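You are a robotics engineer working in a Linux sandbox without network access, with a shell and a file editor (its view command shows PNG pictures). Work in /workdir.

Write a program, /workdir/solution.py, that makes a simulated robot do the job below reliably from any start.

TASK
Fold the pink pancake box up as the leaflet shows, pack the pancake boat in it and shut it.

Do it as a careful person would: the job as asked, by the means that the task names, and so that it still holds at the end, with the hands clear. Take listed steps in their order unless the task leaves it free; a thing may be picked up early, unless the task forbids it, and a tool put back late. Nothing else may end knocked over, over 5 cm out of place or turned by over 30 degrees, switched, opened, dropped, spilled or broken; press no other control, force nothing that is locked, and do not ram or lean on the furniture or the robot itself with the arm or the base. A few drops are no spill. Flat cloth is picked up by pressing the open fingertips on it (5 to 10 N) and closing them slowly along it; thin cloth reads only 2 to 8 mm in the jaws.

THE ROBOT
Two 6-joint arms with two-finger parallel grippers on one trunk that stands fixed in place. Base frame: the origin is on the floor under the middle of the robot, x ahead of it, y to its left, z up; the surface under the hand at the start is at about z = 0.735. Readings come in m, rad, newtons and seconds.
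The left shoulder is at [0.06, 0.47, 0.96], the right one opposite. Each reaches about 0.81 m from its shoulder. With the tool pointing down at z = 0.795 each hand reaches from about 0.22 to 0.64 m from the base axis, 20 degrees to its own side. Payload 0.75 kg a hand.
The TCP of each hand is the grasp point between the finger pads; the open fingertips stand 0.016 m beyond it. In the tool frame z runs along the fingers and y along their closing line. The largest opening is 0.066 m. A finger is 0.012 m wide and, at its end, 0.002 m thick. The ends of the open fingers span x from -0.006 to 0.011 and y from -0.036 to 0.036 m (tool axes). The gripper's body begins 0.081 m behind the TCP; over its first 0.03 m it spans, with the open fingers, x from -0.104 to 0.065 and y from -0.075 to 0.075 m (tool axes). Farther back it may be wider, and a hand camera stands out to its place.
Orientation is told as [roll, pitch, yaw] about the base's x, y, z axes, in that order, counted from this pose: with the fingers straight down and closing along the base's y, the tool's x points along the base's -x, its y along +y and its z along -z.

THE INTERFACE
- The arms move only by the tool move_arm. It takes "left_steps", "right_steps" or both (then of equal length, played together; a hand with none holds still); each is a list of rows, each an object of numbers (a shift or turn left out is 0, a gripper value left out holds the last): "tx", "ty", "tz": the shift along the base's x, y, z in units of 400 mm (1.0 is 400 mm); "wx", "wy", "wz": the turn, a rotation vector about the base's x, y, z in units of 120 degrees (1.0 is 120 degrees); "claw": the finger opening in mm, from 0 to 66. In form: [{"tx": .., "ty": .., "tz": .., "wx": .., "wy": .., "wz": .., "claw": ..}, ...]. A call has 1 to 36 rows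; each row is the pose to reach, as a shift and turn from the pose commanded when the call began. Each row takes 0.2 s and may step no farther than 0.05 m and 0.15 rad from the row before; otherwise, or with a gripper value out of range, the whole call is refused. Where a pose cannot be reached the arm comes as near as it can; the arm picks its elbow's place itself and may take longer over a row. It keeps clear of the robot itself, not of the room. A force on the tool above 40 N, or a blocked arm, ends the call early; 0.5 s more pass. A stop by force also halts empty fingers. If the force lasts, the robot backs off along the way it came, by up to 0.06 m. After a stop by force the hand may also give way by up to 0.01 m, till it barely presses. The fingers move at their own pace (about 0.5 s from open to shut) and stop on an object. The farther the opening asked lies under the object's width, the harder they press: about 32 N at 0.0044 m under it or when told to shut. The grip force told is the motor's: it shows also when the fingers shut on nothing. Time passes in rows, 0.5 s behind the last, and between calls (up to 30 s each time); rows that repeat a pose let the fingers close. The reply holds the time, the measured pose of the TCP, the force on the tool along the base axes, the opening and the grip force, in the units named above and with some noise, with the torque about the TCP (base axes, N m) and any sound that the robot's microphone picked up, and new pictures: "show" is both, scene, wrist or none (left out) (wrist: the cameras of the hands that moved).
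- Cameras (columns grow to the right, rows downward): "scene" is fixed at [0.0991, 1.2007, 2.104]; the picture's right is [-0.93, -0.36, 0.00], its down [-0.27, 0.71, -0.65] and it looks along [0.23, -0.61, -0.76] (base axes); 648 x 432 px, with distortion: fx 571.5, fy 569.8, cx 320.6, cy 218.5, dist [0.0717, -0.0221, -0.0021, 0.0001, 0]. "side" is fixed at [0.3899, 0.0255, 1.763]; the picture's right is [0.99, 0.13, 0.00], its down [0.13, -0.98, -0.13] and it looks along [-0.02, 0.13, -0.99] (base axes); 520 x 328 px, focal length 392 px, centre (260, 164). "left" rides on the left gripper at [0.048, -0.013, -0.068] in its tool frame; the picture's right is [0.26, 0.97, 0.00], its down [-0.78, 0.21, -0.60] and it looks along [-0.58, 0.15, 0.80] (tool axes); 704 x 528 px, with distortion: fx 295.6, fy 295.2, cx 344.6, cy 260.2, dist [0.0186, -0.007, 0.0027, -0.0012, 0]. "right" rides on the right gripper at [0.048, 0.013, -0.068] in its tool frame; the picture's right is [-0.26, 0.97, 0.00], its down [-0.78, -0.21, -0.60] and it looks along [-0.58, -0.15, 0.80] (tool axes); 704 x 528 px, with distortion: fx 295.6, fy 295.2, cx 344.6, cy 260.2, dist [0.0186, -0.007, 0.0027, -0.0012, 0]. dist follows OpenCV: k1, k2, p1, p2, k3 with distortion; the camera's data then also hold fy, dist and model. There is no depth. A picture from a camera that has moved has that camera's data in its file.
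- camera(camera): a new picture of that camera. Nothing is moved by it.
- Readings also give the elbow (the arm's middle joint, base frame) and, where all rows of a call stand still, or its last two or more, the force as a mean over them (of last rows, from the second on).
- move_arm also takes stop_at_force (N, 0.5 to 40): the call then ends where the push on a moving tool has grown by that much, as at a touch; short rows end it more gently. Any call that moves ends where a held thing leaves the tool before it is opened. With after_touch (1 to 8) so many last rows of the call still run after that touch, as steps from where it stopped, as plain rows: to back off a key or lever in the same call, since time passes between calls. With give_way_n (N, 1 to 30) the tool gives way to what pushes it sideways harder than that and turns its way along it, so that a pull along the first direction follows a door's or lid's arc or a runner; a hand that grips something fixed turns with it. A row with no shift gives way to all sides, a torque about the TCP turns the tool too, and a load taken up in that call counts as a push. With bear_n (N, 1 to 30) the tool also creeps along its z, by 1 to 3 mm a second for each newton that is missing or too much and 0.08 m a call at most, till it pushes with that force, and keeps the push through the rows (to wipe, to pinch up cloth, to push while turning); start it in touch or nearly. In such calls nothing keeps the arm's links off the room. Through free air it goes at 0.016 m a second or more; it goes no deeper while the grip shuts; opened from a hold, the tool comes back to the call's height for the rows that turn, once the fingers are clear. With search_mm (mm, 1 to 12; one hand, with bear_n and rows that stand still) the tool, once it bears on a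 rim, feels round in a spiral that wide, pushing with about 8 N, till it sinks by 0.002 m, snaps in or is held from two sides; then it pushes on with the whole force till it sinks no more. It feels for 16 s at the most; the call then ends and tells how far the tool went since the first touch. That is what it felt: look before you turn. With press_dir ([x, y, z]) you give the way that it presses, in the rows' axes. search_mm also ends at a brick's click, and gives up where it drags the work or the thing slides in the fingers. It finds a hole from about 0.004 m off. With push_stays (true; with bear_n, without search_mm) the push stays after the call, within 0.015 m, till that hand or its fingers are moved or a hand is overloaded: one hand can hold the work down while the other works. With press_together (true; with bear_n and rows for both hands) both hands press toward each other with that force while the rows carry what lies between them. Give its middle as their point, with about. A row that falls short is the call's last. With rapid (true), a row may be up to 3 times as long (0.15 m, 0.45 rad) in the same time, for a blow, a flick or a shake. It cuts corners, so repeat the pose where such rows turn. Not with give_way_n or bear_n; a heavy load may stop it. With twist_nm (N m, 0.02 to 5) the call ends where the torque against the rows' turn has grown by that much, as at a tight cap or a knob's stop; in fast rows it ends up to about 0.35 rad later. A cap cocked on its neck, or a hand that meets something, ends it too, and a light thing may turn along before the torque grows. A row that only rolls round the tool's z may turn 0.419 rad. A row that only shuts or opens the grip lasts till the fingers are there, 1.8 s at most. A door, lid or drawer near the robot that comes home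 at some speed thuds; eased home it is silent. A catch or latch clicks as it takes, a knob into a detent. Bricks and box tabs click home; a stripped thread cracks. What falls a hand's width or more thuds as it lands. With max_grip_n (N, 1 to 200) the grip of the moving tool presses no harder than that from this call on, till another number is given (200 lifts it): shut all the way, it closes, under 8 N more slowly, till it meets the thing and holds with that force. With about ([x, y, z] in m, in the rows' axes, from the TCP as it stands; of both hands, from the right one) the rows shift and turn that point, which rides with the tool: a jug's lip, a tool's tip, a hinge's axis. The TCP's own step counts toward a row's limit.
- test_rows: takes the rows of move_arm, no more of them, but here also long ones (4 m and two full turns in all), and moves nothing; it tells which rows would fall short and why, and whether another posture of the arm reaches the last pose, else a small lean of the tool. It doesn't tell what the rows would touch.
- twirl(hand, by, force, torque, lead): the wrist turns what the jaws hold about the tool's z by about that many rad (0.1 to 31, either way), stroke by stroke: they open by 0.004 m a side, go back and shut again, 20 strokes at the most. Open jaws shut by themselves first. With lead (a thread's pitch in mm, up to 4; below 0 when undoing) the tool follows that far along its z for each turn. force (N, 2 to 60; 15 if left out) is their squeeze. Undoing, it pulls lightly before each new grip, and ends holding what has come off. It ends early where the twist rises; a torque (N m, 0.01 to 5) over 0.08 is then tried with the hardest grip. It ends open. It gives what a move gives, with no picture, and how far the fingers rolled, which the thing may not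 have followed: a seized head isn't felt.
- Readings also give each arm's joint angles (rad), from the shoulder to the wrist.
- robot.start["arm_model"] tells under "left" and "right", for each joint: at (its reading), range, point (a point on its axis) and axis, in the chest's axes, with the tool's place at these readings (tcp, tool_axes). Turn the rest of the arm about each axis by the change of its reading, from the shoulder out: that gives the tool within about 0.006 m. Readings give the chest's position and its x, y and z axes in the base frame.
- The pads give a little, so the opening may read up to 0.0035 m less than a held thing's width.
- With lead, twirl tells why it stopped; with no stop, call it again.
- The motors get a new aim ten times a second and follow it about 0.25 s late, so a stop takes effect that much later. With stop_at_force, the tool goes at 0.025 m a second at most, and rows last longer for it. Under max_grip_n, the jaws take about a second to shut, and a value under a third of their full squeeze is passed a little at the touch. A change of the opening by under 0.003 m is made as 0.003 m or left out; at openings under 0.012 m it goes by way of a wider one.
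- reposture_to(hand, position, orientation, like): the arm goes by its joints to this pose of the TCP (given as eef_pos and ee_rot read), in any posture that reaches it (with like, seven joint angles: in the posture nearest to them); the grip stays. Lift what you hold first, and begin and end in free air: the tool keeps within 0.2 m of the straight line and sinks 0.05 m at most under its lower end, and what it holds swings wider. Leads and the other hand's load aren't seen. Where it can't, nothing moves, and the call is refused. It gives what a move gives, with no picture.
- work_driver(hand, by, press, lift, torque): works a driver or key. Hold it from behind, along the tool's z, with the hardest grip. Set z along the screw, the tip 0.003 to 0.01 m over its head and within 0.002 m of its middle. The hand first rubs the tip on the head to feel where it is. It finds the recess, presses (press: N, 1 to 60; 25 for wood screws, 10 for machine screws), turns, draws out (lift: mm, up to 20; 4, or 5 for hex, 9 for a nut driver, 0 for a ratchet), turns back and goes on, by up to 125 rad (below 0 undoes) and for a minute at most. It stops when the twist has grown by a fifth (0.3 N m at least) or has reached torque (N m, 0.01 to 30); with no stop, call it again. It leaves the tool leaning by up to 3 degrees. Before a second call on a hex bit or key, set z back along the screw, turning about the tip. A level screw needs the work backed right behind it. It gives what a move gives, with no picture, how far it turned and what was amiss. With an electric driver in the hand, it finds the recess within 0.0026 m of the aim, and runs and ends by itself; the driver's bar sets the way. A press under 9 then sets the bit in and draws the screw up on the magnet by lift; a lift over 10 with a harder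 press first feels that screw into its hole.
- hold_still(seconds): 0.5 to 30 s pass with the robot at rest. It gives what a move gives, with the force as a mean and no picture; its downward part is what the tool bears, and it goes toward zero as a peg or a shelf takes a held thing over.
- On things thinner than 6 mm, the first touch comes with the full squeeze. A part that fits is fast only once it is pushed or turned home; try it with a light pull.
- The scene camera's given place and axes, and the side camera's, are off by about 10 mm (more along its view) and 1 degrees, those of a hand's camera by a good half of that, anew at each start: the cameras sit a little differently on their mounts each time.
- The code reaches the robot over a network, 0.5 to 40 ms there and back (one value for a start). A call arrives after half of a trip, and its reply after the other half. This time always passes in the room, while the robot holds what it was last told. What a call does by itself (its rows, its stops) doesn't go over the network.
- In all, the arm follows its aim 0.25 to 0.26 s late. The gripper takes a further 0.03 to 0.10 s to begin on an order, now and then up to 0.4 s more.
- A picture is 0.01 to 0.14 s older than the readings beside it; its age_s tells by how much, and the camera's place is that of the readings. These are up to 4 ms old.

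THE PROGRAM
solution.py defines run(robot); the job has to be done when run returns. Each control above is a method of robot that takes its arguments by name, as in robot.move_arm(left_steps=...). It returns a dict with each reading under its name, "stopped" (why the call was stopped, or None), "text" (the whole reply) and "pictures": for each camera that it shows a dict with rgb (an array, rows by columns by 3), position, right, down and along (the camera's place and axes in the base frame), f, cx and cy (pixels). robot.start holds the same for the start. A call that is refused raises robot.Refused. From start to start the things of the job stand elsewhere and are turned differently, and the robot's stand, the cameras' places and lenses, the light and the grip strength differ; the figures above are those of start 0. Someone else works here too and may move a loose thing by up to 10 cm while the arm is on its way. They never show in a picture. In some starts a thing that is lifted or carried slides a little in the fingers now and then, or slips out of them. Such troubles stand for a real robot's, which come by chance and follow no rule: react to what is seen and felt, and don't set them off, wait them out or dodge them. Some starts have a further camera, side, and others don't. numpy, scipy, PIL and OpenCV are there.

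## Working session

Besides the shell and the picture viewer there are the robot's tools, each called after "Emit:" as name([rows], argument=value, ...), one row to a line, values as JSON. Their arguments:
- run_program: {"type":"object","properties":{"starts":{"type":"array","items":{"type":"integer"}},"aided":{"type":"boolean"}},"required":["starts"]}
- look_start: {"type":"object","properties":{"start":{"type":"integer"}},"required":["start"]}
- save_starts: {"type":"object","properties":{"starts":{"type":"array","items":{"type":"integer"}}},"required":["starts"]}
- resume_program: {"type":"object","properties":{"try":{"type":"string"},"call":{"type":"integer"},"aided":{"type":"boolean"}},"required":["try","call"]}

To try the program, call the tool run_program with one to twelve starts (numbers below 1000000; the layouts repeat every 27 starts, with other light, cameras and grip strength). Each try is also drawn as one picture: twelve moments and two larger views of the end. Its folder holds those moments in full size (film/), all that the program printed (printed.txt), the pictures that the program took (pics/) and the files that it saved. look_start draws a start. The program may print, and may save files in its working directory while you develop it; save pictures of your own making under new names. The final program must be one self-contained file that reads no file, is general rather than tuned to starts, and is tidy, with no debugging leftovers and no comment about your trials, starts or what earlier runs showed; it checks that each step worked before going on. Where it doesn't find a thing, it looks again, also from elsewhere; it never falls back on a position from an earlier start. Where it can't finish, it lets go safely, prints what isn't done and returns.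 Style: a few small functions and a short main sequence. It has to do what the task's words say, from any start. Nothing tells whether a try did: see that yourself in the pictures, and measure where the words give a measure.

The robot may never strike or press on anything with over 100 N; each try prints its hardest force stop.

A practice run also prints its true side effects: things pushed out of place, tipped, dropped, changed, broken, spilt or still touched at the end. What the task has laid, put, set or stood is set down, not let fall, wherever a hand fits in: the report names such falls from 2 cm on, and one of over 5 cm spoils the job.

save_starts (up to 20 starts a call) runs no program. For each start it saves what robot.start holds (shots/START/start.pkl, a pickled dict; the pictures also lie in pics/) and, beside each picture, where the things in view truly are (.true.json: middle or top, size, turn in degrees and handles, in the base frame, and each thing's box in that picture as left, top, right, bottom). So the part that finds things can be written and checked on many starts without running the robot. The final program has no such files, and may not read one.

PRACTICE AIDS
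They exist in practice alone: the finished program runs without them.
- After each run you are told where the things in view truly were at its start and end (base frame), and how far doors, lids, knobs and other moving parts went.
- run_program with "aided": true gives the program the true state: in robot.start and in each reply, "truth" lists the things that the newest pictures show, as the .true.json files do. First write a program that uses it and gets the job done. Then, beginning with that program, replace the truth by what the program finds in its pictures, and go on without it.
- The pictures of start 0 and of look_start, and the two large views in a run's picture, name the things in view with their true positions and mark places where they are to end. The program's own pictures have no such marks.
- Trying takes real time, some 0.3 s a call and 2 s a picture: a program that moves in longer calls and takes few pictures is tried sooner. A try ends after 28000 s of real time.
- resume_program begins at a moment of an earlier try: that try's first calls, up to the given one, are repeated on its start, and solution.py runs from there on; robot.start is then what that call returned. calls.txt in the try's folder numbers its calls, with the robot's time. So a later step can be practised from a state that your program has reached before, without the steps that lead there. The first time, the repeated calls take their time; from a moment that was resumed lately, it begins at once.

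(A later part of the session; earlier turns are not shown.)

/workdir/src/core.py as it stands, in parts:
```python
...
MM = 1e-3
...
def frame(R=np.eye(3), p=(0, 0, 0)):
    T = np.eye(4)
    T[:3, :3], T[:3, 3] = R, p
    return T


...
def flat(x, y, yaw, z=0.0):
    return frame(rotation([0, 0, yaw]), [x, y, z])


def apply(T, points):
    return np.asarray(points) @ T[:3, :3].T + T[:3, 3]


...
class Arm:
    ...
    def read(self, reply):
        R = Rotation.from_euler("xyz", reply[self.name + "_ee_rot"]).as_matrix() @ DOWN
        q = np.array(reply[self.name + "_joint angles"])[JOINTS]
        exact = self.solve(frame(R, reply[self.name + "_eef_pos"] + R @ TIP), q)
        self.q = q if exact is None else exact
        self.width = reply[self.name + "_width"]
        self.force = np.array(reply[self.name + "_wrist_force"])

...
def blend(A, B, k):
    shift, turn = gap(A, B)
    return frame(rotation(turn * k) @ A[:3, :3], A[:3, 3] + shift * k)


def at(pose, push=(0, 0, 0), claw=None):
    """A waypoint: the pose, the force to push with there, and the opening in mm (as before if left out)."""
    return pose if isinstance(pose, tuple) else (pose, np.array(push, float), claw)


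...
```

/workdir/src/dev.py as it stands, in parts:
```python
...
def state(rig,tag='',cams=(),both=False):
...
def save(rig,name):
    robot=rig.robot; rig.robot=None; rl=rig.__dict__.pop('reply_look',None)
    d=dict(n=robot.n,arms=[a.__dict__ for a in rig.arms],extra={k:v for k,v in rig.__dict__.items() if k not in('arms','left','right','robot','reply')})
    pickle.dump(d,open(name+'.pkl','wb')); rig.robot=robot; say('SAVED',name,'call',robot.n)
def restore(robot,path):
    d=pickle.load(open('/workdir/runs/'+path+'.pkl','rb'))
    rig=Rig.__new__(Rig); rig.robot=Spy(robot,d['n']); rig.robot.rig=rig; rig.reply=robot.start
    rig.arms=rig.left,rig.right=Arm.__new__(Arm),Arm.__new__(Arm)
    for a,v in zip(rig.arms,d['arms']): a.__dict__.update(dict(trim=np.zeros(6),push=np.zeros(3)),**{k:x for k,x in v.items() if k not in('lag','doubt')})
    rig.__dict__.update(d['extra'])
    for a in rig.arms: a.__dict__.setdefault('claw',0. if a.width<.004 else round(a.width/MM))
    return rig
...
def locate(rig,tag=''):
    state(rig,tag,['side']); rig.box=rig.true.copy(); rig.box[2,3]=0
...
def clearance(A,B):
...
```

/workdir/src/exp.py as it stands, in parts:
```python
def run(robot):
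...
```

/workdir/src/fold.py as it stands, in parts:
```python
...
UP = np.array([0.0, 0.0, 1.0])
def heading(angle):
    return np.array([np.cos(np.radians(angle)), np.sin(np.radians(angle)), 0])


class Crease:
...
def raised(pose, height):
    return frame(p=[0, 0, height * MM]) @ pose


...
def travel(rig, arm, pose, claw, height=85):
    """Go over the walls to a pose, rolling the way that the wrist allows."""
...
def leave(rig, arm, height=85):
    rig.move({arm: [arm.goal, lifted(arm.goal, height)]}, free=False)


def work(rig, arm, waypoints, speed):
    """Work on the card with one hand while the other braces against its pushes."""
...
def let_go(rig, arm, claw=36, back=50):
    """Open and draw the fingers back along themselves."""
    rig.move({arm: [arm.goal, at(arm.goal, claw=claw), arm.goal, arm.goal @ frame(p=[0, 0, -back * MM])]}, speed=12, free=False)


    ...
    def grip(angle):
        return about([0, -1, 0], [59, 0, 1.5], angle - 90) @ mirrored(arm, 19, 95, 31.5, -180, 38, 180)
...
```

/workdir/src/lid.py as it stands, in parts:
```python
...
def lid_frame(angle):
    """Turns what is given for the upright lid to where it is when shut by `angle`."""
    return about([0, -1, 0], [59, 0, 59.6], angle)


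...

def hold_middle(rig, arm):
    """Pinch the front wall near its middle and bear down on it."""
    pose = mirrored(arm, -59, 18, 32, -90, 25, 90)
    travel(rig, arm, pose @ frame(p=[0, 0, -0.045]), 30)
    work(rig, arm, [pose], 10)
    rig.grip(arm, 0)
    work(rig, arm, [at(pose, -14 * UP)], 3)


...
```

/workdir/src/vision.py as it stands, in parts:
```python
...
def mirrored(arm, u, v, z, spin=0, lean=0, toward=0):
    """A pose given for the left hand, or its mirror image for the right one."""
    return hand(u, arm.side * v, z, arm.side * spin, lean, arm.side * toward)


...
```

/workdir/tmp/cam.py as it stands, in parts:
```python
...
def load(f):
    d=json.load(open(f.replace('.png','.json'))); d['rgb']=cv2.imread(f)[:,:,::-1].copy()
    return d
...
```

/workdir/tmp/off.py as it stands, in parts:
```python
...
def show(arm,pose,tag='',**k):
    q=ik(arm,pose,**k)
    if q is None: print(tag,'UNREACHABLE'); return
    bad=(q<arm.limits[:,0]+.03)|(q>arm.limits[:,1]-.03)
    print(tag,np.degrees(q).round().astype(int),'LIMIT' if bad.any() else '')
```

```bash
cd /workdir; cat src/vision.py src/dev.py src/drag.py src/exp.py; cat tmp/off.py tmp/t.py; cat lg.sh lp.sh mk.sh
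```

```text
# ---------------------------------------------------------------- pictures

CARD = 3.0
RIM = [[(-116.8, 10.5), (-116.8, 95)], [(-115, 95), (-113, 124), (-99, 149.5), (-65, 149.5)],
       [(-56, 163), (-53, 218.5), (-43, 218.5)], [(-19, 218.5), (19, 218.5)], [(43, 218.5), (53, 218.5), (56, 163)],
       [(65, 149.5), (99, 149.5), (113, 124), (114.5, 104)],
       [(128, 107), (142, 119), (168, 135.5), (207.5, 135.5), (225, 87)],
       [(233, 82.5), (260, 82.5), (272, 79.4), (280.4, 71), (283.5, 59.5), (283.5, 0)],
       [(20, 89), (42, 89)], [(-42, 89), (-20, 89)], [(42, 93.5), (20, 93.5)], [(-20, 93.5), (-42, 93.5)]]


def camera_pose(picture):
    axes = np.transpose([picture["right"], picture["down"], picture["along"]])
    return frame(Rotation.from_matrix(axes).as_matrix(), picture["position"])


def project(picture, camera, points):
    p = apply(inv(camera), points)
    depth = np.maximum(p[..., 2], 1e-3)
    x, y = np.clip(p[..., 0] / depth, -2, 2), np.clip(p[..., 1] / depth, -2, 2)
    k1, k2, p1, p2, k3 = picture.get("dist", np.zeros(5))
    r = x * x + y * y
    g = 1 + r * (k1 + r * (k2 + r * k3))
    return np.stack([picture["f"] * (x * g + 2 * p1 * x * y + p2 * (r + 2 * x * x)) + picture["cx"],
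                     picture.get("fy", picture["f"]) * (y * g + p1 * (r + 2 * y * y) + 2 * p2 * x * y) + picture["cy"]], -1)


def smooth(picture):
    if "smooth" not in picture:
        picture["smooth"] = cv2.GaussianBlur(picture["rgb"].astype(np.float32), (0, 0), 0.8) + 8
    return picture["smooth"]


def is_pink(rgb):
    return (rgb[..., 2] > 0.8 * rgb[..., 1]) & (rgb[..., 0] > 1.1 * rgb[..., 1]) & (rgb[..., 0] > 80)


def blank_edges(step=6):
    """Points on the flat blank's outline, with the way along it and the way out of it."""
    rows = []
    for line in RIM:
        for a, b in zip(np.array(line[:-1]), np.array(line[1:])):
            n, t = max(1, int(np.linalg.norm(b - a) / step)), unit(b - a)
            for k in range(n):
                u, v = a + (b - a) * (k + 0.5) / n
                rows += [[[u, s * v, CARD], [t[0], s * t[1], 0], [-t[1], s * t[0], 0]] for s in (1, -1)]
    return np.array(rows) * MM


def finger_edges(width):
    """The same for the fingers as the hand camera sees them, about the point between the tips."""
    rows, w = [], width / MM / 2 - 0.2
    for s in (1, -1):
        for k in np.linspace(4, 35, 10):
            rows.append([[4.9 + 0.202 * k, s * (w + 2.3 + 0.433 * k), -k], [0.202, s * 0.433, -1], [1, s, 0]])
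            rows.append([[-4.9 - 0.359 * k, s * (w + 0.099 * k), -k], [-0.359, s * 0.099, -1], [-1, -s, 0]])
        rows += [[[x, s * w, 0], [1, 0, 0], [0, -s, 1]] for x in np.linspace(-3, 3, 6)]
    return np.array(rows) * MM


def card_step(inside, outside):
    return (inside[..., 2] - outside[..., 2]) * is_pink(inside) * (outside[..., 0] > 70)


def finger_step(inside, outside):
    return (outside[..., 0] - inside[..., 0]) * (inside.max(-1) < 130)


def match_edges(picture, camera, edges, reach, contrast):
    """Search across each expected edge; gives the edge points that show, their pixels and normals."""
    image, points = smooth(picture), edges[:, 0]
    at = project(picture, camera, points)
    along = project(picture, camera, points + edges[:, 1]) - at
    normal = unit(np.stack([along[:, 1], -along[:, 0]], 1) + 1e-9)
    normal *= np.sign(np.sum(normal * (project(picture, camera, points + edges[:, 2]) - at), 1))[:, None]
    offsets = np.arange(-reach - 3, reach + 3.1, 0.5)
    line = at[:, None] + normal[:, None] * offsets[:, None]
    colours = np.stack([map_coordinates(image[..., k], [line[..., 1], line[..., 0]], order=1, cval=np.nan) for k in range(3)], -1)
    slope = np.abs(colours[:, 5:-7] - colours[:, 7:-5]).max(-1)
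    score = np.nan_to_num(slope * (contrast(colours[:, :-12], colours[:, 12:]) > 15))
    best, rows = np.clip(score.argmax(1), 1, score.shape[1] - 2), np.arange(len(points))
    a, b, c = (slope[rows, best + k] for k in (-1, 0, 1))
    shift = offsets[6:-6][best] + np.clip(0.25 * (a - c) / np.minimum(a - 2 * b + c, -1e-6), -0.5, 0.5)
    seen = (score[rows, best] > 4) & np.isfinite(shift)
    return points[seen], (at + normal * shift[:, None])[seen], normal[seen]


def misfit(picture, camera, match):
    points, pixels, normals = match
    return np.sum((project(picture, camera, points) - pixels) * normals, 1)


def fit_edges(residual, x, spread, reach):
    """Robust least squares; `spread` is how far each unknown may lie from zero."""
    count = len(residual(x))
    scale = max(0.4, reach / 6)

    def cost(x):
        r = residual(x) / scale
        return np.r_[np.sign(r) * np.sqrt(np.log1p(r * r)) * 0.5, x / spread]
    return least_squares(cost, x, x_scale=spread, max_nfev=12).x if count else x


class Calibration:
    """Finds an arm's joint zeros, camera seat and place beside the flat blank."""
    SPREAD = np.r_[[0.03] * 2, 0.1, [0.03] * 3, [0.002, 0.01, 0.01, 0.03, 0.03, 0.04], [0.008] * 3, [0.005] * 3]

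    def __init__(self, arm):
        self.arm, self.base, self.mount = arm, arm.base, arm.mount
        self.x, self.views = np.r_[np.zeros(6), arm.zero, np.zeros(6)], []

    def unpack(self, x):
        return twist(x[:6]) @ self.base, x[6:12], self.mount @ twist(x[12:])

    def residual(self, x):
        base, zero, mount = self.unpack(x)
        parts = []
        for picture, q, card, fingers in self.views:
            parts.append(misfit(picture, base @ self.arm.chain(q + zero)[0] @ mount, card))
            parts.append(misfit(picture, mount, fingers))
        return np.concatenate(parts)

    def add(self, picture):
        arm, edges = self.arm, blank_edges()
        self.views.append(None)
        for reach in (40, 25, 15, 8, 4, 3) if len(self.views) < 3 else (15, 6, 3):
            self.views[-1] = (picture, arm.q, match_edges(picture, arm.pose() @ arm.mount, edges, reach, card_step),
                              match_edges(picture, arm.mount, finger_edges(arm.width), min(reach, 25), finger_step))
            self.x = fit_edges(self.residual, self.x, self.SPREAD, reach)
            arm.base, arm.zero, arm.mount = self.unpack(self.x)
        arm.goal = arm.pose()
        miss = np.abs(misfit(picture, arm.pose() @ arm.mount, self.views[-1][2]))
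        return np.sum(miss < 1), len(miss), np.sum(np.abs(misfit(picture, arm.mount, self.views[-1][3])) < 1)


VIEWS = [(20, 120, 150, 0, 20, 130), (0, 130, 90, -60, 25, 90), (20, 110, 110, -110, 10, 60), (-30, 150, 60, -40, 35, 100),
         (30, 120, 100, 10, 35, 60), (-20, 110, 130, -20, 25, 170), (60, 120, 110, -140, 30, 110), (10, 110, 70, -70, 0, 0)]


def mirrored(arm, u, v, z, spin=0, lean=0, toward=0):
    """A pose given for the left hand, or its mirror image for the right one."""
    return hand(u, arm.side * v, z, arm.side * spin, lean, arm.side * toward)


def calibrate(rig):
    fits = [Calibration(arm) for arm in rig.arms]
    for view in VIEWS:
        rig.move({arm: [mirrored(arm, *view)] for arm in rig.arms})
        for fit in fits:
            fit.add(rig.look(fit.arm.name))


import pickle, os, time
np.set_printoptions(suppress=True, linewidth=170)
SHORT={'left':'L','right':'R','front':'f','back':'b','wall':'W','outer':'o','inner':'i','top':'t','ear':'E','lid':'lid','wing':'wing','tuck':'tuck','flap':''}
def true_box(truth):
    T={t['name']:t for t in truth}
    b=T.get('pink pancake box')
    if b is None: return None
    yaw=np.radians(b['yaw']+90)
    ys=[]
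    for n,s in(('left outer wall',0),('right outer wall',np.pi),('front wall',-np.pi/2),('back wall',np.pi/2)):
        t=T.get('pink pancake box '+n)
        if t: ys.append((np.arctan2(t['axis'][1],t['axis'][0])+s-yaw+np.pi)%(2*np.pi)-np.pi)
    if ys: yaw+=np.mean(ys)
    return flat(b['centre'][0],b['centre'][1],yaw,b['centre'][2]-.001)
def state(rig,tag='',cams=(),both=False):
    truth={}
    for t in rig.reply.get('truth',[]): truth[t['name']]=t
    for c in cams:
        rig.look(c)
        for t in rig.reply_look.get('truth',[]): truth[t['name']]=t
    s=''
    B=true_box(truth.values())
    if B is not None:
        B=inv(rig.W)@B; rig.true=B; s+='box %s %.1f t%s '%((B[:3,3]/MM).round().astype(int),np.degrees(np.arctan2(B[1,0],B[0,0])),truth['pink pancake box']['tilt'])
    rig.angles={''.join(SHORT[w] for w in n.split()[3:]):t['now'] for n,t in truth.items() if 'now' in t and n.startswith('pink')}
    s+=' '.join('%s=%.0f'%kv for kv in sorted(rig.angles.items()) if abs(kv[1])>.7)
    for a in rig.arms:
        with open('wrench.pkl','ab') as f: pickle.dump((a.name,a.aim,a.q,a.way,a.force,rig.reply[a.name+'_wrist_torque']),f)
        if both or a.name+'_steps' in rig.last: s+=' | %s tip %s err %s F %s'%(a.name[0],(a.pose()[:3,3]/MM).round().astype(int),(gap(a.goal,a.pose())[0]/MM).round().astype(int),a.force.round().astype(int))
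    c=clearance(rig.left.pose(),rig.right.pose()); s+=' CLEAR %d'%c if c<15 else ''
    extra=[l for l in rig.reply['text'].split('\n') if any(w in l for w in('stopped in','reach'))]
    say('#%d'%rig.robot.n,tag,' '.join(s.replace('[ ','[').split()).replace('[ ','['),*extra)
def say(*a):
    with open('log.txt','a') as f: f.write(' '.join(map(str,a))+'\n')
class Spy:
    def __init__(s,robot,n=0): s.r=robot; s.start=robot.start; s.n=n; s.Refused=robot.Refused; s.rig=None
    def __getattr__(s,k):
        f=getattr(s.r,k)
        def g(**kw):
            r=f(**kw); s.n+=1
            for l in r['text'].split('\n'):
                if any(w in l for w in('sound','heard','click','thud','microphone','crack')): say('#%d'%s.n,'SOUND',l[:200])
            if s.rig is not None and k=='move_arm': s.rig.last=kw
            return r
        return g
def save(rig,name):
    robot=rig.robot; rig.robot=None; rl=rig.__dict__.pop('reply_look',None)
    d=dict(n=robot.n,arms=[a.__dict__ for a in rig.arms],extra={k:v for k,v in rig.__dict__.items() if k not in('arms','left','right','robot','reply')})
    pickle.dump(d,open(name+'.pkl','wb')); rig.robot=robot; say('SAVED',name,'call',robot.n)
def restore(robot,path):
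    d=pickle.load(open('/workdir/runs/'+path+'.pkl','rb'))
    rig=Rig.__new__(Rig); rig.robot=Spy(robot,d['n']); rig.robot.rig=rig; rig.reply=robot.start
    rig.arms=rig.left,rig.right=Arm.__new__(Arm),Arm.__new__(Arm)
    for a,v in zip(rig.arms,d['arms']): a.__dict__.update(dict(trim=np.zeros(6),push=np.zeros(3)),**{k:x for k,x in v.items() if k not in('lag','doubt')})
    rig.__dict__.update(d['extra'])
    for a in rig.arms: a.__dict__.setdefault('claw',0. if a.width<.004 else round(a.width/MM))
    return rig
def begin(robot):
    rig=Rig(Spy(robot)); rig.robot.rig=rig; rig.last={}
    rig.W=true_box(robot.start['truth'])
    for a in rig.arms: a.base=inv(rig.W); rig.sync(a,a.q)
    return rig


def locate(rig,tag=''):
    state(rig,tag,['side']); rig.box=rig.true.copy(); rig.box[2,3]=0
PARTS=[((-38,-75,-125),(12,75,-90)),((-107,-21,-150),(-38,21,-105)),((12,-25,-110),(62,25,-75)),((-35,-30,-220),(25,30,-125)),((-25,-45,-90),(18,45,-55))]
def clearance(A,B):
    d=[]
    g=np.concatenate([np.stack(np.meshgrid(*[np.linspace(a,b,6) for a,b in zip(lo,hi)]),-1).reshape(-1,3) for lo,hi in PARTS])*MM
    for P,Q in((A,B),(B,A)):
        p=apply(inv(Q)@P,g)/MM
        for lo,hi in PARTS:
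            o=np.maximum(np.array(lo)-p,p-np.array(hi)); d.append(np.where(o.max(1)>0,np.linalg.norm(np.maximum(o,0),axis=1),o.max(1)).min())
    return min(d)
def drag(rig, goal, force=6):
    spots={a:mirrored(a,0,125,4,0,25,90) for a in rig.arms}
    rig.move({a:[lifted(a.goal,85),at(lifted(rig.box@p,85),claw=0),raised(rig.box@p,6)] for a,p in spots.items()})
    paths={}
    for a,p in spots.items():
        A,B=rig.box@p,goal@p; pull=0.45*force*unit(gap(A,B)[0])-force*UP
        paths[a]=[A,at(A,-force*UP),at(A,pull)]+[at(blend(rig.box,goal,k)@p,pull) for k in np.linspace(0,1,12)]+[at(B,-force*UP),B,raised(B,4)]
    rig.move(paths,speed=8,free=False)
    rig.move({a:[lifted(a.goal,85)] for a in rig.arms})
def run(robot):
    rig=restore(robot,'039_start10/packed'); L,R=rig.arms
    locate(rig)
    for arm,other in ((L,R),(R,L)):
        for a in (arm,other): travel(rig,a,mirrored(a,-30,200,170,-90,15,90),30,170)
        hold_middle(rig,other); locate(rig,'held')
        fold_wing(rig,arm,-15); locate(rig,'free')
        let_go(rig,other,30)
    save(rig,'wings')
import sys,pickle
sys.path.insert(0,'/workdir')
src=''.join(open('/workdir/src/'+f).read() for f in ('core.py','vision.py','fold.py','lid.py','dev.py'))
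exec(src)
start=pickle.load(open('/workdir/shots/10/start.pkl','rb'))
L,R=Arm('left',start),Arm('right',start)
def ik(arm,pose,box=flat(.355,0,0,.735)):
    q=arm.q0.copy(); q[:]=[-arm.side*.95,0.5,0.9,0,1.7,-arm.side*.95]
    A=arm.chain(q)[0]; B=box@pose
    for k in np.linspace(0,1,12):
        q=arm.solve(blend(A,B,k),q)
        if q is None: return None
    return q
def show(arm,pose,tag='',**k):
    q=ik(arm,pose,**k)
    if q is None: print(tag,'UNREACHABLE'); return
    bad=(q<arm.limits[:,0]+.03)|(q>arm.limits[:,1]-.03)
    print(tag,np.degrees(q).round().astype(int),'LIMIT' if bad.any() else '')
exec(open('/workdir/tmp/off.py').read())
B=flat(.358,0,0,.735); lid=-15
for arm in (L,R):
  for angle in (0,50,105): show(arm,lid_frame(lid) @ about(arm.side * UP, [59, 86.9 * arm.side, 0], angle) @ mirrored(arm, 59, 117, 138, -90, 15, 90)@frame(p=[0,0,-.035]),'pinch',box=B)
  for angle in (55,90,170):
    pose, claw = straddle(np.array([59, 86.9 * arm.side, 126]), heading(arm.side * (90 + angle)), heading(-90 * arm.side), 31, 31, UP, 50)
    show(arm,lid_frame(lid)@pose,'sq %s %.0f spin %.0f'%((pose[:3,3]/MM).round(),claw,spin_of(arm,pose)),box=B)
    show(arm,lid_frame(lid)@pose@frame(p=[0,0,-.05]),'  back',box=B)
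#!/bin/sh
# lg.sh [regex of angles to hide]
cd /workdir/runs; d=$(ls -dt */ | head -1); echo $d; sed -E "s/ ($1)=-?[0-9]+//g" $d/log.txt
#!/bin/bash
# lp.sh n cols scale : montage of last n pictures of the newest run
cd /workdir/runs; d=$(ls -dt */ | head -1); python3 ../tmp/mont.py ../tmp/a.png ${2:-2} ${3:-0.8} $(ls $d/pics/*.png | tail -${1:-4})
#!/bin/sh
cd /workdir/src; cat "$@" > ../solution.py; python3 -m py_compile ../solution.py
```

```bash
cd /workdir; ls runs | tail -5; ls runs/039_start10; ls runs/039_start10/pics | tail -12; ls start0 start0/pics; cat shots/10/pics/*.true.json | head -c 3000
```

```text
035_start10
036_start10
037_start10
038_start10
039_start10
back.pkl
calls.txt
film
film.png
log.txt
packed.pkl
pics
printed.txt
solution.py
wings.pkl
wrench.pkl
431_side.json
431_side.png
438_side.json
438_side.png
440_side.json
440_side.png
442_side.json
442_side.png
443_scene.json
443_scene.png
447_side.json
447_side.png
start0:
pics

start0/pics:
000_left.json
000_left.png
000_right.json
000_right.png
000_scene.json
000_scene.png
000_side.json
000_side.png
{"time_s": 0.0, "things": [{"name": "pink pancake box", "centre": [0.305, 0.002, 0.736], "size": [0.196, 0.118, 0.003], "yaw": -92.0, "tilt": 0, "foot_top_z": [0.735, 0.738], "box": [148, -12, 369, 122]}, {"name": "pancake boat", "centre": [0.484, -0.24, 0.753], "size": [0.146, 0.056, 0.036], "yaw": 55.0, "tilt": 0, "foot_top_z": [0.735, 0.771], "box": [-24, 84, 93, 170]}, {"name": "pink pancake box inside", "top": [0.309, 0.001, 0.738], "size": [0.152, 0.091], "yaw": -92.0}, {"name": "pink pancake box left outer wall", "centre": [0.309, 0.129, 0.736], "moves": "turns", "axis": [1.0, -0.03, 0.0], "pivot": [0.308, 0.1, 0.736], "now": -0.0, "shut_open": [90.0, 0.0], "box": [338, -11, 429, 137]}, {"name":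 "pink pancake box left back ear", "centre": [0.395, 0.12, 0.736], "handles": [[0.392, 0.141, 0.736]], "moves": "turns", "axis": [1.0, -0.03, 0.0], "pivot": [0.397, 0.094, 0.736], "now": 0.0, "shut_open": [90.0, 0.0], "box": [324, 123, 378, 171]}, {"name": "pink pancake box left wall top", "centre": [0.31, 0.161, 0.736], "moves": "turns", "axis": [1.0, -0.03, 0.0], "pivot": [0.31, 0.158, 0.736], "now": 0.0, "shut_open": [90.0, 0.0], "box": [386, 14, 432, 134]}, {"name": "pink pancake box left inner wall", "centre": [0.311, 0.193, 0.736], "handles": [[0.311, 0.214, 0.736]], "moves": "turns", "axis": [1.0, -0.03, 0.0], "pivot": [0.31, 0.165, 0.736], "now": 0.0, "shut_open": [90.0, 0.0], "box": [391, 16, 482, 145]}, {"name": "pink pancake box right inner wall", "centre": [0.3, -0.19, 0.736], "handles": [[0.299, -0.211, 0.736]], "moves": "turns", "axis": [-1.0, 0.03, 0.0], "pivot": [0.301, -0.162, 0.736], "now": 0.0, "shut_open": [90.0, 0.0], "box": [7, -11, 85, 42]}, {"name": "pink pancake box back wall", "centre": [0.393, -0.001, 0.736], "moves": "turns", "axis": [-0.03, -1.0, 0.0], "pivot": [0.364, 0.0, 0.736], "now": -0.0, "shut_open": [90.0, 0.0], "box": [158, 66, 335, 169]}, {"name": "pink pancake box left front ear", "centre": [0.222, 0.125, 0.736], "handles": [[0.227, 0.146, 0.736]], "moves": "turns", "axis": [1.0, -0.03, 0.0], "pivot": [0.219, 0.099, 0.736], "now": -0.0, "shut_open": [90.0, 0.0], "box": [386, -11, 426, 2]}, {"name": "pink pancake box right wall top", "centre": [0.301, -0.158, 0.736], "moves": "turns", "axis": [-1.0, 0.03, 0.0], "pivot": [0.301, -0.155, 0.736], "now": 0.0, "shut_open": [90.0, 0.0], "box": [75, -11, 92, 43]}, {"name": "pink pancake box left lid wing", "centre": [0.484, 0.105, 0.736], "handles": [[0.497, 0.124, 0.736]], "moves": "turns",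 "axis": [1.0, -0.03, 0.0], "pivot": [0.48, 0.084, 0.736], "now": 0.0, "shut_open": [90.0, 0.0], "box": [302, 168, 344, 237]}, {"name": "pink pancake box right outer wall", "centre": [0.302, -0.126, 0.736], "moves": "turns", "axis": [-1.0, 0.03, 0.0], "pivot": [0.303, -0.097, 0.736], "now": -0.0, "shut_open": [90.0, 0.0], "box": [82, -12, 154, 65]}, {"name": "pink pancake box front wall", "centre": [0.218, 0.004, 0.736], "moves": "turns", "axis": [0.03, 1.0, 0.0], "pivot": [0.246, 
```

View /workdir/runs/039_start10/film.png

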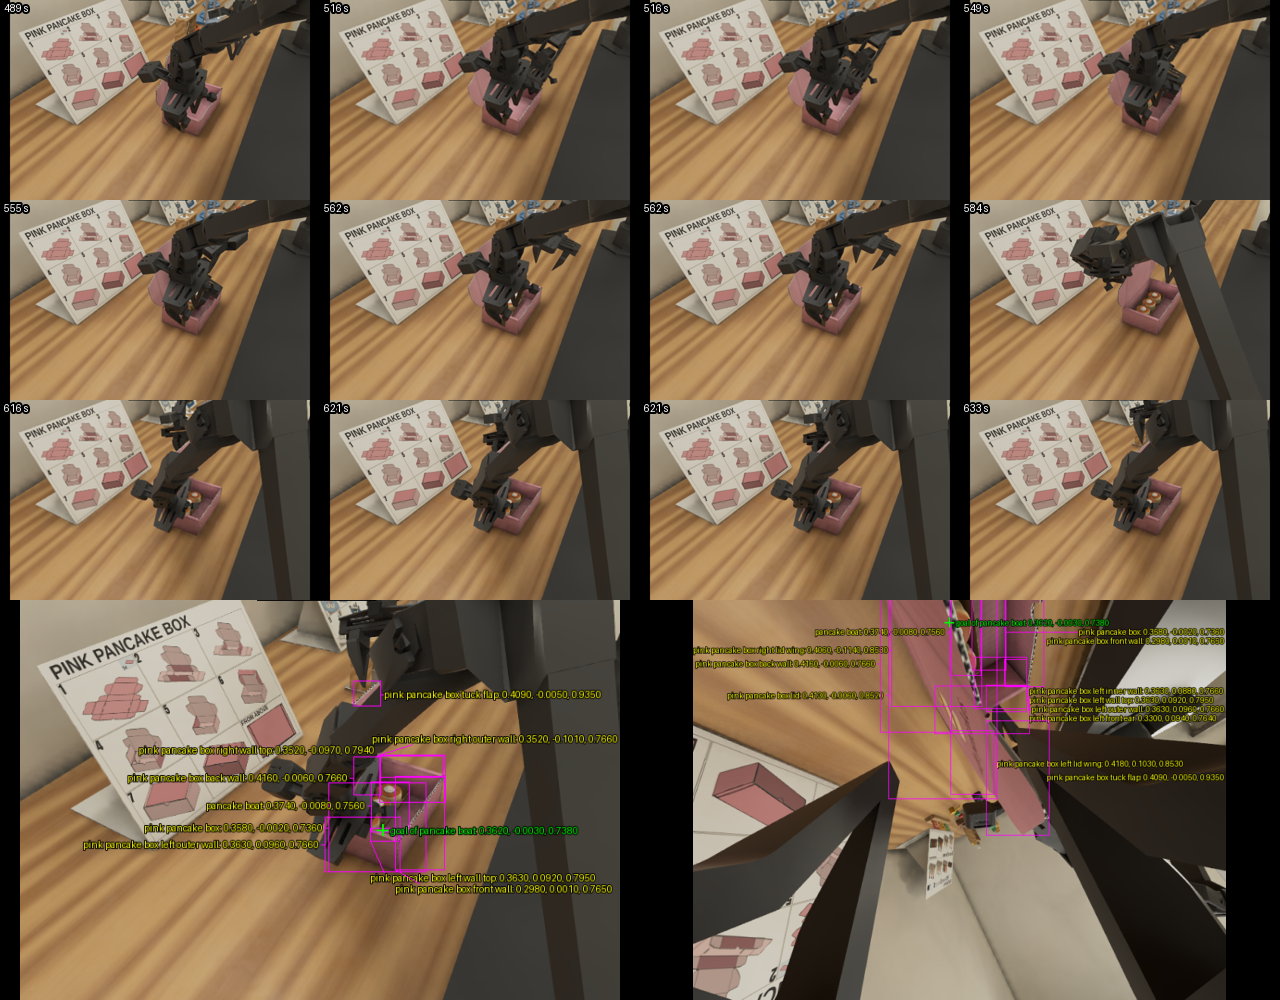

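```bash
cd /workdir; cat runs/039_start10/log.txt | sed -E "s/ ([LR][bf]E|[LR][io]W|[LR]Wt)=-?[0-9]+//g" | head -60; python3 - <<'E'
import json
d=json.load(open('/workdir/shots/10/pics/000_side.true.json'))
for t in d['things']:
    if any(w in t['name'] for w in('lid','tuck')): print(t)
E
```

```text
#293  box [51 1 0] -1.1 t0 Rlidwing=-1 fW=89 | r tip [-13 -188 131] err [0 1 1] F [0 0 -4]
#299 held box [51 -1 0] -1.1 t0 Rlidwing=-1 bW=90 fW=89 lid=-1 | r tip [25 -96 23] err [0 -2 -2] F [0 -2 8]
#305   back box [53 -2 0] -2.3 t0 Rlidwing=-1 bW=86 fW=89 lid=-33 | l tip [176 41 141] err [-3 -5 4] F [-7 6 1] | r tip [24 -95 23] err [0 -1 -2] F [5 4 8]
#313 free box [53 -2 0] -1.7 t0 Rlidwing=-1 bW=89 fW=89 lid=-17 | r tip [11 -95 71] err [-1 -1 -2] F [4 6 -4]
SAVED back call 313
#326   gripped 48.8 2.4 box [53 -2 0] -1.7 t0 Rlidwing=-1 bW=89 fW=89 lid=-17 | l tip [-6 191 150] err [-1 1 0] F [2 -2 -1] | r tip [186 -237 9] err [0 0 -1] F [-6 -3 2]
#328   lifted 48.8 box [53 -2 0] -1.7 t0 Rlidwing=-1 fW=89 lid=-17 | r tip [186 -235 93] err [0 2 -2] F [2 1 -4]
[{'name': 'pancake boat', 'centre': [0.485, -0.239, 0.837], 'size': [0.146, 0.056, 0.036], 'yaw': 55.0, 'tilt': 0, 'foot_top_z': [0.819, 0.855]}]
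#334   over 48.8 box [53 -2 0] -1.7 t0 Rlidwing=-1 bW=89 fW=89 lid=-17 | r tip [66 -8 63] err [0 0 0] F [1 -1 -5]
#341   down 48.8 box [53 -2 0] -1.7 t0 Rlidwing=-1 bW=89 fW=89 lid=-17 | r tip [68 -9 19] err [2 -1 1] F [-5 -9 2]
[{'name': 'pancake boat', 'centre': [0.371, -0.009, 0.763], 'size': [0.146, 0.056, 0.036], 'yaw': 87.0, 'tilt': 12, 'foot_top_z': [0.739, 0.787]}]
#344 packed box [53 -2 0] -1.7 t0 Rlidwing=-1 fW=89 lid=-17 | r tip [8 -151 110] err [0 0 0] F [3 7 -3]
#345  box [53 -2 0] -1.7 t0 Rlidwing=-1 fW=89 lid=-17 | r tip [8 -151 110] err [0 0 0] F [3 7 -3]
[{'name': 'pancake boat', 'centre': [0.374, -0.008, 0.756], 'size': [0.146, 0.056, 0.036], 'yaw': 86.0, 'tilt': 0, 'foot_top_z': [0.738, 0.774]}]
SAVED packed call 345
#352 held box [53 -2 0] -1.7 t0 Rlidwing=-1 bW=89 fW=89 lid=-17 | r tip [42 -97 61] err [2 0 -1] F [-4 -3 19]
#356   led box [53 -2 1] -1.7 t0 Llidwing=10 Rlidwing=-1 bW=91 fW=89 lid=-4 | l tip [141 107 118] err [4 5 2] F [12 -4 -3] | r tip [42 -96 61] err [2 0 -1] F [-4 -4 22]
#358   led box [53 -2 0] -1.7 t0 Llidwing=5 Rlidwing=-1 bW=91 fW=89 lid=8 | l tip [132 65 121] err [3 3 3] F [-6 5 1] | r tip [42 -96 61] err [1 0 -1] F [-2 -2 20]
#361   squeezed box [53 -2 0] -1.7 t0 Llidwing=2 Rlidwing=-1 bW=91 fW=89 lid=1 | l tip [129 46 120] err [0 -1 2] F [-8 5 2] | r tip [42 -96 61] err [2 0 -1] F [-2 -2 18]
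#365 free box [53 -2 0] -1.7 t0 Llidwing=1 Rlidwing=-1 bW=91 fW=89 lid=2 | l tip [131 92 194] err [1 1 4] F [1 -1 -4]
#372 held box [53 -2 0] -1.7 t0 Llidwing=1 Rlidwing=-1 bW=91 fW=89 lid=2 | l tip [45 93 61] err [0 0 -1] F [-2 2 20]
#378   led box [53 -2 0] -1.7 t0 Llidwing=1 Rlidwing=3 bW=91 fW=90 lid=3 | l tip [46 93 61] err [0 0 -1] F [-2 1 22] | r tip [133 -115 115] err [2 -3 -1] F [9 4 -2]
#380   led box [53 -2 0] -1.7 t0 Llidwing=1 Rlidwing=4 bW=91 fW=90 lid=8 | l tip [46 93 61] err [0 0 -1] F [-3 1 22] | r tip [129 -74 117] err [3 -3 -1] F [-6 -5 2]
#383   squeezed box [53 -2 0] -1.7 t0 Llidwing=1 Rlidwing=2 bW=91 fW=90 lid=2 | l tip [46 93 61] err [0 0 -1] F [-2 2 22] | r tip [126 -57 117] err [0 0 -2] F [-8 -5 1]
#387 free box [53 -2 0] -1.7 t0 Llidwing=1 Rlidwing=1 bW=91 fW=90 lid=2 | r tip [125 -102 189] err [1 -1 -1] F [0 1 -4]
SAVED wings call 387
{'name': 'pink pancake box left lid wing', 'centre': [0.484, 0.105, 0.736], 'handles': [[0.497, 0.124, 0.736]], 'moves': 'turns', 'axis': [1.0, -0.03, 0.0], 'pivot': [0.48, 0.084, 0.736], 'now': 0.0, 'shut_open': [90.0, 0.0], 'box': [233, 127, 253, 157]}
{'name': 'pink pancake box lid', 'centre': [0.48, -0.003, 0.736], 'moves': 'turns', 'axis': [-0.03, -1.0, 0.0], 'pivot': [0.422, -0.002, 0.736], 'now': -0.0, 'shut_open': [90.0, 0.0], 'box': [238, 126, 306, 181]}
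```

```bash
cd /workdir; sed -n '/^def fold_wing/,/^import/p' runs/039_start10/solution.py
```

```text
def fold_wing(rig, arm, lid, width=10):
    """Lead the wing round with the inner finger, then squeeze it against the lid."""
    def peg(angle, claw):
        u, v = np.array([59, 86.9]) + 32 * heading(90 + angle)[:2]
        return at(lid_frame(lid) @ mirrored(arm, u + claw / 2, v - 4, 120, -90, np.interp(angle, [-60, 90], [25, 42]), 90), claw=claw)
    travel(rig, arm, peg(-40, 0)[0], 0, 185)
    work(rig, arm, [peg(a, np.clip(a + 30, 0, 48)) for a in range(-20, 41, 20)], 6)
    state(rig,'  led',['side'],both=True)
    work(rig, arm, [peg(a, 48) for a in range(60, 121, 20)], 6)
    state(rig,'  led',['side'])
    work(rig, arm, [peg(135, 30), peg(150, 20), peg(165, width)], 3)
    state(rig,'  squeezed',['side','scene'],both=True)
    rig.robot.hold_still(seconds=7)
    work(rig, arm, [peg(150, 24), peg(120, 44), peg(95, 50), peg(65, 50)], 8)
    leave(rig, arm, 190)
import pickle, os, time
```

```bash
cd /workdir; python3 - <<'E'
s=open('src/lid.py').read()
i=s.index('def hold_middle')
s=s[:i]+'''def hold_lid(rig, arm, lid):
    """Pinch the lid from above, stand it upright and bear down on it."""
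    pose = mirrored(arm, 59, 48, 162, -90, 25, 90)
    travel(rig, arm, lid_frame(lid) @ raised(pose, 80), 60, 240)
    work(rig, arm, [lid_frame(lid) @ pose], 12)
    rig.grip(arm, 0)
    work(rig, arm, [at(lid_frame(a) @ pose, -10 * UP) for a in (lid, lid / 2, 0)], 4)


def fold_wing(rig, arm, width=10, k=0.15):
    """Lead the wing round with the inner finger, then squeeze it against the lid."""
    def peg(angle, claw):
        u, v = np.array([59, 86.9]) + 32 * heading(90 + angle)[:2]
        push = k / 0.032 * np.interp(angle, [0, 20, 90, 130], [0, 0.3, 0.76, 0]) * heading(arm.side * (180 + angle))
        return at(mirrored(arm, u + claw / 2, v - 4, 120, -90, np.interp(angle, [-60, 90], [25, 42]), 90), push, claw)
    travel(rig, arm, peg(-40, 0)[0], 0, 185)
    work(rig, arm, [peg(a, np.clip(a + 30, 0, 48)) for a in range(-20, 41, 20)], 6)
    state(rig,'  led',['side'],both=True)
    work(rig, arm, [peg(a, 48) for a in range(60, 101, 20)], 6)
    state(rig,'  led',['side'],both=True)
    work(rig, arm, [peg(120, 44), peg(135, 30), peg(150, 20), peg(165, width)], 3)
    state(rig,'  squeezed %.1f'%(arm.width/MM),['side','scene'],both=True)
    rig.robot.hold_still(seconds=7)
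    work(rig, arm, [(p, 0 * f, c) for p, f, c in (peg(150, 24), peg(120, 44), peg(95, 50), peg(65, 50))], 8)
    leave(rig, arm, 190)
'''
open('src/lid.py','w').write(s)
open('src/exp.py','w').write('''def run(robot):
    rig=restore(robot,'039_start10/packed'); L,R=rig.arms
    locate(rig)
    lid=-17
    for arm,other in ((L,R),(R,L)):
        for a in (arm,other): travel(rig,a,mirrored(a,30,200,190,-90,25,90),30,190)
        hold_lid(rig,other,lid); locate(rig,'held')
        fold_wing(rig,arm); locate(rig,'free')
        let_go(rig,other,50,80); locate(rig,'let go'); lid=-10
    save(rig,'wings')
''')
E
cat > tmp/t.py <<'E'
exec(open('/workdir/tmp/off.py').read())
B=flat(.358,0,0,.735)
for arm in (L,R):
  pose = mirrored(arm, 59, 48, 162, -90, 25, 90)
  for lid in (-17,0):
    show(arm,lid_frame(lid)@pose,'hold',box=B); show(arm,lid_frame(lid)@raised(pose,80),'over',box=B)
  show(arm,mirrored(arm,30,200,190,-90,25,90),'park',box=B)
print(clearance(mirrored(L,59,48,162,-90,25,90),mirrored(R,56,52,120,-90,42,90)))
E
python3 tmp/t.py; ./mk.sh core.py vision.py fold.py lid.py dev.py drag.py exp.py
```

```text
hold [ 37  47  51  30  81 -54] 
over UNREACHABLE
hold [ 43  31  78  22  56 -57] 
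over [ 43  27  68  19  69 -51] 
park [ 29   8 106  27  56 -74] 
hold [ 37  47  51  30  81 -54] 
over UNREACHABLE
hold [ 43  31  78  22  56 -57] 
over [ 43  27  68  19  69 -51] 
park [ 29   8 106  27  56 -74] 
50.27660064703087
```

```bash
cd /workdir; tail -32 src/lid.py; cat src/exp.py
```

```text
    y, middle = unit(tips[1] - tips[0]), (tips[0] + tips[1]) / 2
    out = unit(corner - middle - y * (y @ (corner - middle)))
    z = -out * np.cos(np.radians(tilt)) - along * np.sin(np.radians(tilt))
    y = y * -np.sign(np.cross(y, z)[2])
    return frame(np.transpose([np.cross(y, z), y, z]), middle * MM), min(66, np.linalg.norm(tips[1] - tips[0]))


def hold_lid(rig, arm, lid):
    """Pinch the lid from above, stand it upright and bear down on it."""
    pose = mirrored(arm, 59, 48, 162, -90, 25, 90)
    travel(rig, arm, lid_frame(lid) @ raised(pose, 80), 60, 240)
    work(rig, arm, [lid_frame(lid) @ pose], 12)
    rig.grip(arm, 0)
    work(rig, arm, [at(lid_frame(a) @ pose, -10 * UP) for a in (lid, lid / 2, 0)], 4)


def fold_wing(rig, arm, width=10, k=0.15):
    """Lead the wing round with the inner finger, then squeeze it against the lid."""
    def peg(angle, claw):
        u, v = np.array([59, 86.9]) + 32 * heading(90 + angle)[:2]
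        push = k / 0.032 * np.interp(angle, [0, 20, 90, 130], [0, 0.3, 0.76, 0]) * heading(arm.side * (180 + angle))
        return at(mirrored(arm, u + claw / 2, v - 4, 120, -90, np.interp(angle, [-60, 90], [25, 42]), 90), push, claw)
    travel(rig, arm, peg(-40, 0)[0], 0, 185)
    work(rig, arm, [peg(a, np.clip(a + 30, 0, 48)) for a in range(-20, 41, 20)], 6)
    state(rig,'  led',['side'],both=True)
    work(rig, arm, [peg(a, 48) for a in range(60, 101, 20)], 6)
    state(rig,'  led',['side'],both=True)
    work(rig, arm, [peg(120, 44), peg(135, 30), peg(150, 20), peg(165, width)], 3)
    state(rig,'  squeezed %.1f'%(arm.width/MM),['side','scene'],both=True)
    rig.robot.hold_still(seconds=7)
    work(rig, arm, [(p, 0 * f, c) for p, f, c in (peg(150, 24), peg(120, 44), peg(95, 50), peg(65, 50))], 8)
    leave(rig, arm, 190)
def run(robot):
    rig=restore(robot,'039_start10/packed'); L,R=rig.arms
    locate(rig)
    lid=-17
    for arm,other in ((L,R),(R,L)):
        for a in (arm,other): travel(rig,a,mirrored(a,30,200,190,-90,25,90),30,190)
        hold_lid(rig,other,lid); locate(rig,'held')
        fold_wing(rig,arm); locate(rig,'free')
        let_go(rig,other,50,80); locate(rig,'let go'); lid=-10
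    save(rig,'wings')
```

```bash
cd /workdir; python3 - <<'E'
s=open('src/lid.py').read()
s=s.replace('''    travel(rig, arm, lid_frame(lid) @ raised(pose, 80), 60, 240)
''','''    travel(rig, arm, frame(pose[:3, :3], apply(lid_frame(lid), mirrored(arm, 56, 85, 232)[:3, 3])), 66, 225)
''')
open('src/lid.py','w').write(s)
E
cat > tmp/t.py <<'E'
exec(open('/workdir/tmp/off.py').read())
B=flat(.358,0,0,.735)
for arm in (L,):
  pose = mirrored(arm, 59, 48, 162, -90, 25, 90)
  for lid in (-17,0):
    A=frame(pose[:3, :3], apply(lid_frame(lid), mirrored(arm, 56, 85, 232)[:3, 3]))
    for k in (0,.5,1): show(arm,blend(A,lid_frame(lid)@pose,k),'over',box=B)
E
python3 tmp/t.py; ./mk.sh core.py vision.py fold.py lid.py dev.py drag.py exp.py
```

```text
over [ 36  30  65  21  70 -59] 
over [ 37  38  59  26  75 -57] 
over [ 37  47  51  30  81 -54] 
over [ 40  22  78  21  65 -57] 
over [ 42  26  78  21  60 -57] 
over [ 43  31  78  22  56 -57] 
```

Emit:
resume_program(try="039_start10", call=345, aided=true)

```text
start 10: the program ran to its end; ended at 651 s after 57 calls; force stops 0; side effects: none; picture: runs/040_start10/film.png
truly, at the start (base frame, m): pink pancake box middle [0.305, 0.002, 0.736], turned -92.0 degrees; pancake boat middle [0.484, -0.24, 0.753], turned 55.0 degrees; pink pancake box inside top [0.309, 0.001, 0.738], turned -92.0 degrees; pink pancake box left outer wall middle [0.309, 0.129, 0.736], turned to -0.0 degrees (shut 90.0, open 0.0); pink pancake box left back ear middle [0.395, 0.12, 0.736], turned to 0.0 degrees (shut 90.0, open 0.0); pink pancake box left wall top middle [0.31, 0.161, 0.736], turned to 0.0 degrees (shut 90.0, open 0.0); pink pancake box left inner wall middle [0.311, 0.193, 0.736], turned to 0.0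 degrees (shut 90.0, open 0.0); pink pancake box right inner wall middle [0.3, -0.19, 0.736], turned to 0.0 degrees (shut 90.0, open 0.0); pink pancake box back wall middle [0.393, -0.001, 0.736], turned to -0.0 degrees (shut 90.0, open 0.0); pink pancake box left front ear middle [0.222, 0.125, 0.736], turned to -0.0 degrees (shut 90.0, open 0.0); pink pancake box right wall top middle [0.301, -0.158, 0.736], turned to 0.0 degrees (shut 90.0, open 0.0); pink pancake box left lid wing middle [0.484, 0.105, 0.736], turned to 0.0 degrees (shut 90.0, open 0.0); pink pancake box right outer wall middle [0.302, -0.126, 0.736], turned to -0.0 degrees (shut 90.0, open 0.0); pink pancake box front wall middle [0.218, 0.004, 0.736], turned to 0.0 degrees (shut 90.0, open 0.0); pink pancake box right back ear middle [0.389, -0.122, 0.736], turned to 0.0 degrees (shut 90.0, open 0.0); pink pancake box lid middle [0.48, -0.003, 0.736], turned to -0.0 degrees (shut 90.0, open 0.0)
truly, at the end (base frame, m): pink pancake box middle [0.349, 0.0, 0.736], turned -94.0 degrees; pancake boat middle [0.362, -0.005, 0.756], turned 85.0 degrees; pink pancake box inside top [0.353, -0.001, 0.738], turned -94.0 degrees; pink pancake box right lid wing middle [0.396, -0.111, 0.854], turned to 22.8 degrees (shut 90.0, open 0.0); pink pancake box tuck flap middle [0.42, -0.006, 0.934], turned to -0.3 degrees (shut 90.0, open 0.0); pink pancake box lid middle [0.412, -0.005, 0.852], turned to -6.6 degrees (shut 90.0, open 0.0); pink pancake box left lid wing middle [0.408, 0.1, 0.854], turned to 36.9 degrees (shut 90.0, open 0.0); pink pancake box right wall top middle [0.342, -0.095, 0.794], turned to 90.9 degrees (shut 90.0, open 0.0); pink pancake box right back ear middle [0.375, -0.098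, 0.764], turned to 89.5 degrees (shut 90.0, open 0.0); pink pancake box right outer wall middle [0.342, -0.099, 0.766], turned to 89.5 degrees (shut 90.0, open 0.0); pink pancake box right inner wall middle [0.343, -0.091, 0.766], turned to 88.4 degrees (shut 90.0, open 0.0); pink pancake box back wall middle [0.408, -0.005, 0.766], turned to 91.2 degrees (shut 90.0, open 0.0); pink pancake box left wall top middle [0.357, 0.095, 0.795], turned to 87.1 degrees (shut 90.0, open 0.0); pink pancake box left back ear middle [0.389, 0.092, 0.764], turned to 89.5 degrees (shut 90.0, open 0.0); pink pancake box left inner wall middle [0.356, 0.091, 0.766], turned to 92.2 degrees (shut 90.0, open 0.0); pink pancake box left outer wall middle [0.357, 0.098, 0.766], turned to 89.5 degrees (shut 90.0, open 0.0)
truly, parts that move: pink pancake box left outer wall turns from 90 (shut) to 0 (open) degrees: -0 at the start, -0 to 89.5 on the way, 89.5 at the end; pink pancake box left back ear turns from 90 (shut) to 0 (open) degrees: 0 at the start, 0 to 90 on the way, 89.5 at the end; pink pancake box left wall top turns from 90 (shut) to 0 (open) degrees: 0 at the start, 0 to 87.2 on the way, 87.1 at the end; pink pancake box left inner wall turns from 90 (shut) to 0 (open) degrees: 0 at the start, 0 to 92.2 on the way, 92.2 at the end; pink pancake box right inner wall turns from 90 (shut) to 0 (open) degrees: 0 at the start, 0 to 88.4 on the way, 88.4 at the end; pink pancake box back wall turns from 90 (shut) to 0 (open) degrees: -0 at the start, -0 to 91.3 on the way, 91.2 at the end; pink pancake box left front ear turns from 90 (shut) to 0 (open) degrees: -0 at the start, -0 to 90 on the way, 89.6 at the end; pink pancake box right wall top turns from 90 (shut) to 0 (open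) degrees: 0 at the start, 0 to 92.4 on the way, 90.9 at the end
```

```bash
cd /workdir; ./lg.sh '[LR][bf]E|[LR][io]W|[LR]Wt'
```

```text
040_start10/
#346  box [53 -2 0] -1.7 t0 Rlidwing=-1 fW=89 lid=-17 | r tip [8 -151 110] err [0 0 0] F [3 7 -3]
#360 held box [53 -3 1] -1.7 t0 Rlidwing=-1 bW=91 fW=89 lid=-1 | r tip [109 -53 161] err [-1 -1 -1] F [8 7 9]
#366   led box [48 -7 0] 2.3 t0 Llidwing=30 Rlidwing=-1 bW=91 | l tip [122 105 124] err [4 3 4] F [9 -1 -2] | r tip [106 -52 161] err [-5 0 -1] F [2 2 10]
#368   led box [48 -9 1] 2.3 t0 Llidwing=78 Rlidwing=-1 bW=91 lid=-2 | l tip [121 87 122] err [14 15 2] F [-3 13 2] | r tip [108 -53 161] err [-3 -1 -1] F [1 -3 10]
#371   squeezed 9.5 box [51 -14 1] 1.1 t0 Llidwing=51 Rlidwing=-1 bW=91 lid=-2 | l tip [130 68 121] err [19 21 1] F [-4 14 3] | r tip [113 -61 161] err [2 -8 -1] F [-1 -4 10]
#375 free box [47 -8 1] 0.6 t0 Llidwing=37 Rlidwing=-1 bW=91 lid=-2 | l tip [111 89 194] err [0 -2 4] F [0 -1 -5]
#377 let go box [50 -6 0] -1.1 t0 Llidwing=37 Rlidwing=-1 bW=91 lid=-7 | r tip [111 -86 235] err [1 0 1] F [0 0 -4]
#387 held box [50 -4 0] -1.1 t0 Llidwing=37 Rlidwing=-1 bW=91 fW=90 lid=-1 | l tip [108 40 165] err [-2 0 3] F [7 -8 8]
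#391   led box [44 -2 0] -5.8 t0 Llidwing=37 Rlidwing=25 bW=91 | l tip [105 39 165] err [-5 -1 3] F [2 -3 8] | r tip [116 -117 122] err [5 -4 2] F [9 1 0]
#393   led box [43 4 1] -6.9 t0 Llidwing=37 Rlidwing=44 bW=91 lid=-2 | l tip [108 43 165] err [-2 3 3] F [1 1 9] | r tip [116 -96 118] err [16 -14 -2] F [-3 -11 2]
#396   squeezed 9.7 box [46 7 0] -6.3 t0 Llidwing=37 Rlidwing=24 bW=91 lid=-2 | l tip [110 47 165] err [0 6 3] F [2 1 11] | r tip [124 -73 119] err [19 -15 -1] F [-2 -7 2]
#400 free box [41 0 0] -5.2 t0 Llidwing=37 Rlidwing=23 bW=91 lid=-2 | r tip [103 -101 191] err [0 1 1] F [1 0 -4]
#402 let go box [44 -1 0] -2.9 t0 Llidwing=37 Rlidwing=23 bW=91 lid=-7 | l tip [111 72 240] err [0 -2 5] F [1 -1 -5]
SAVED wings call 402
```

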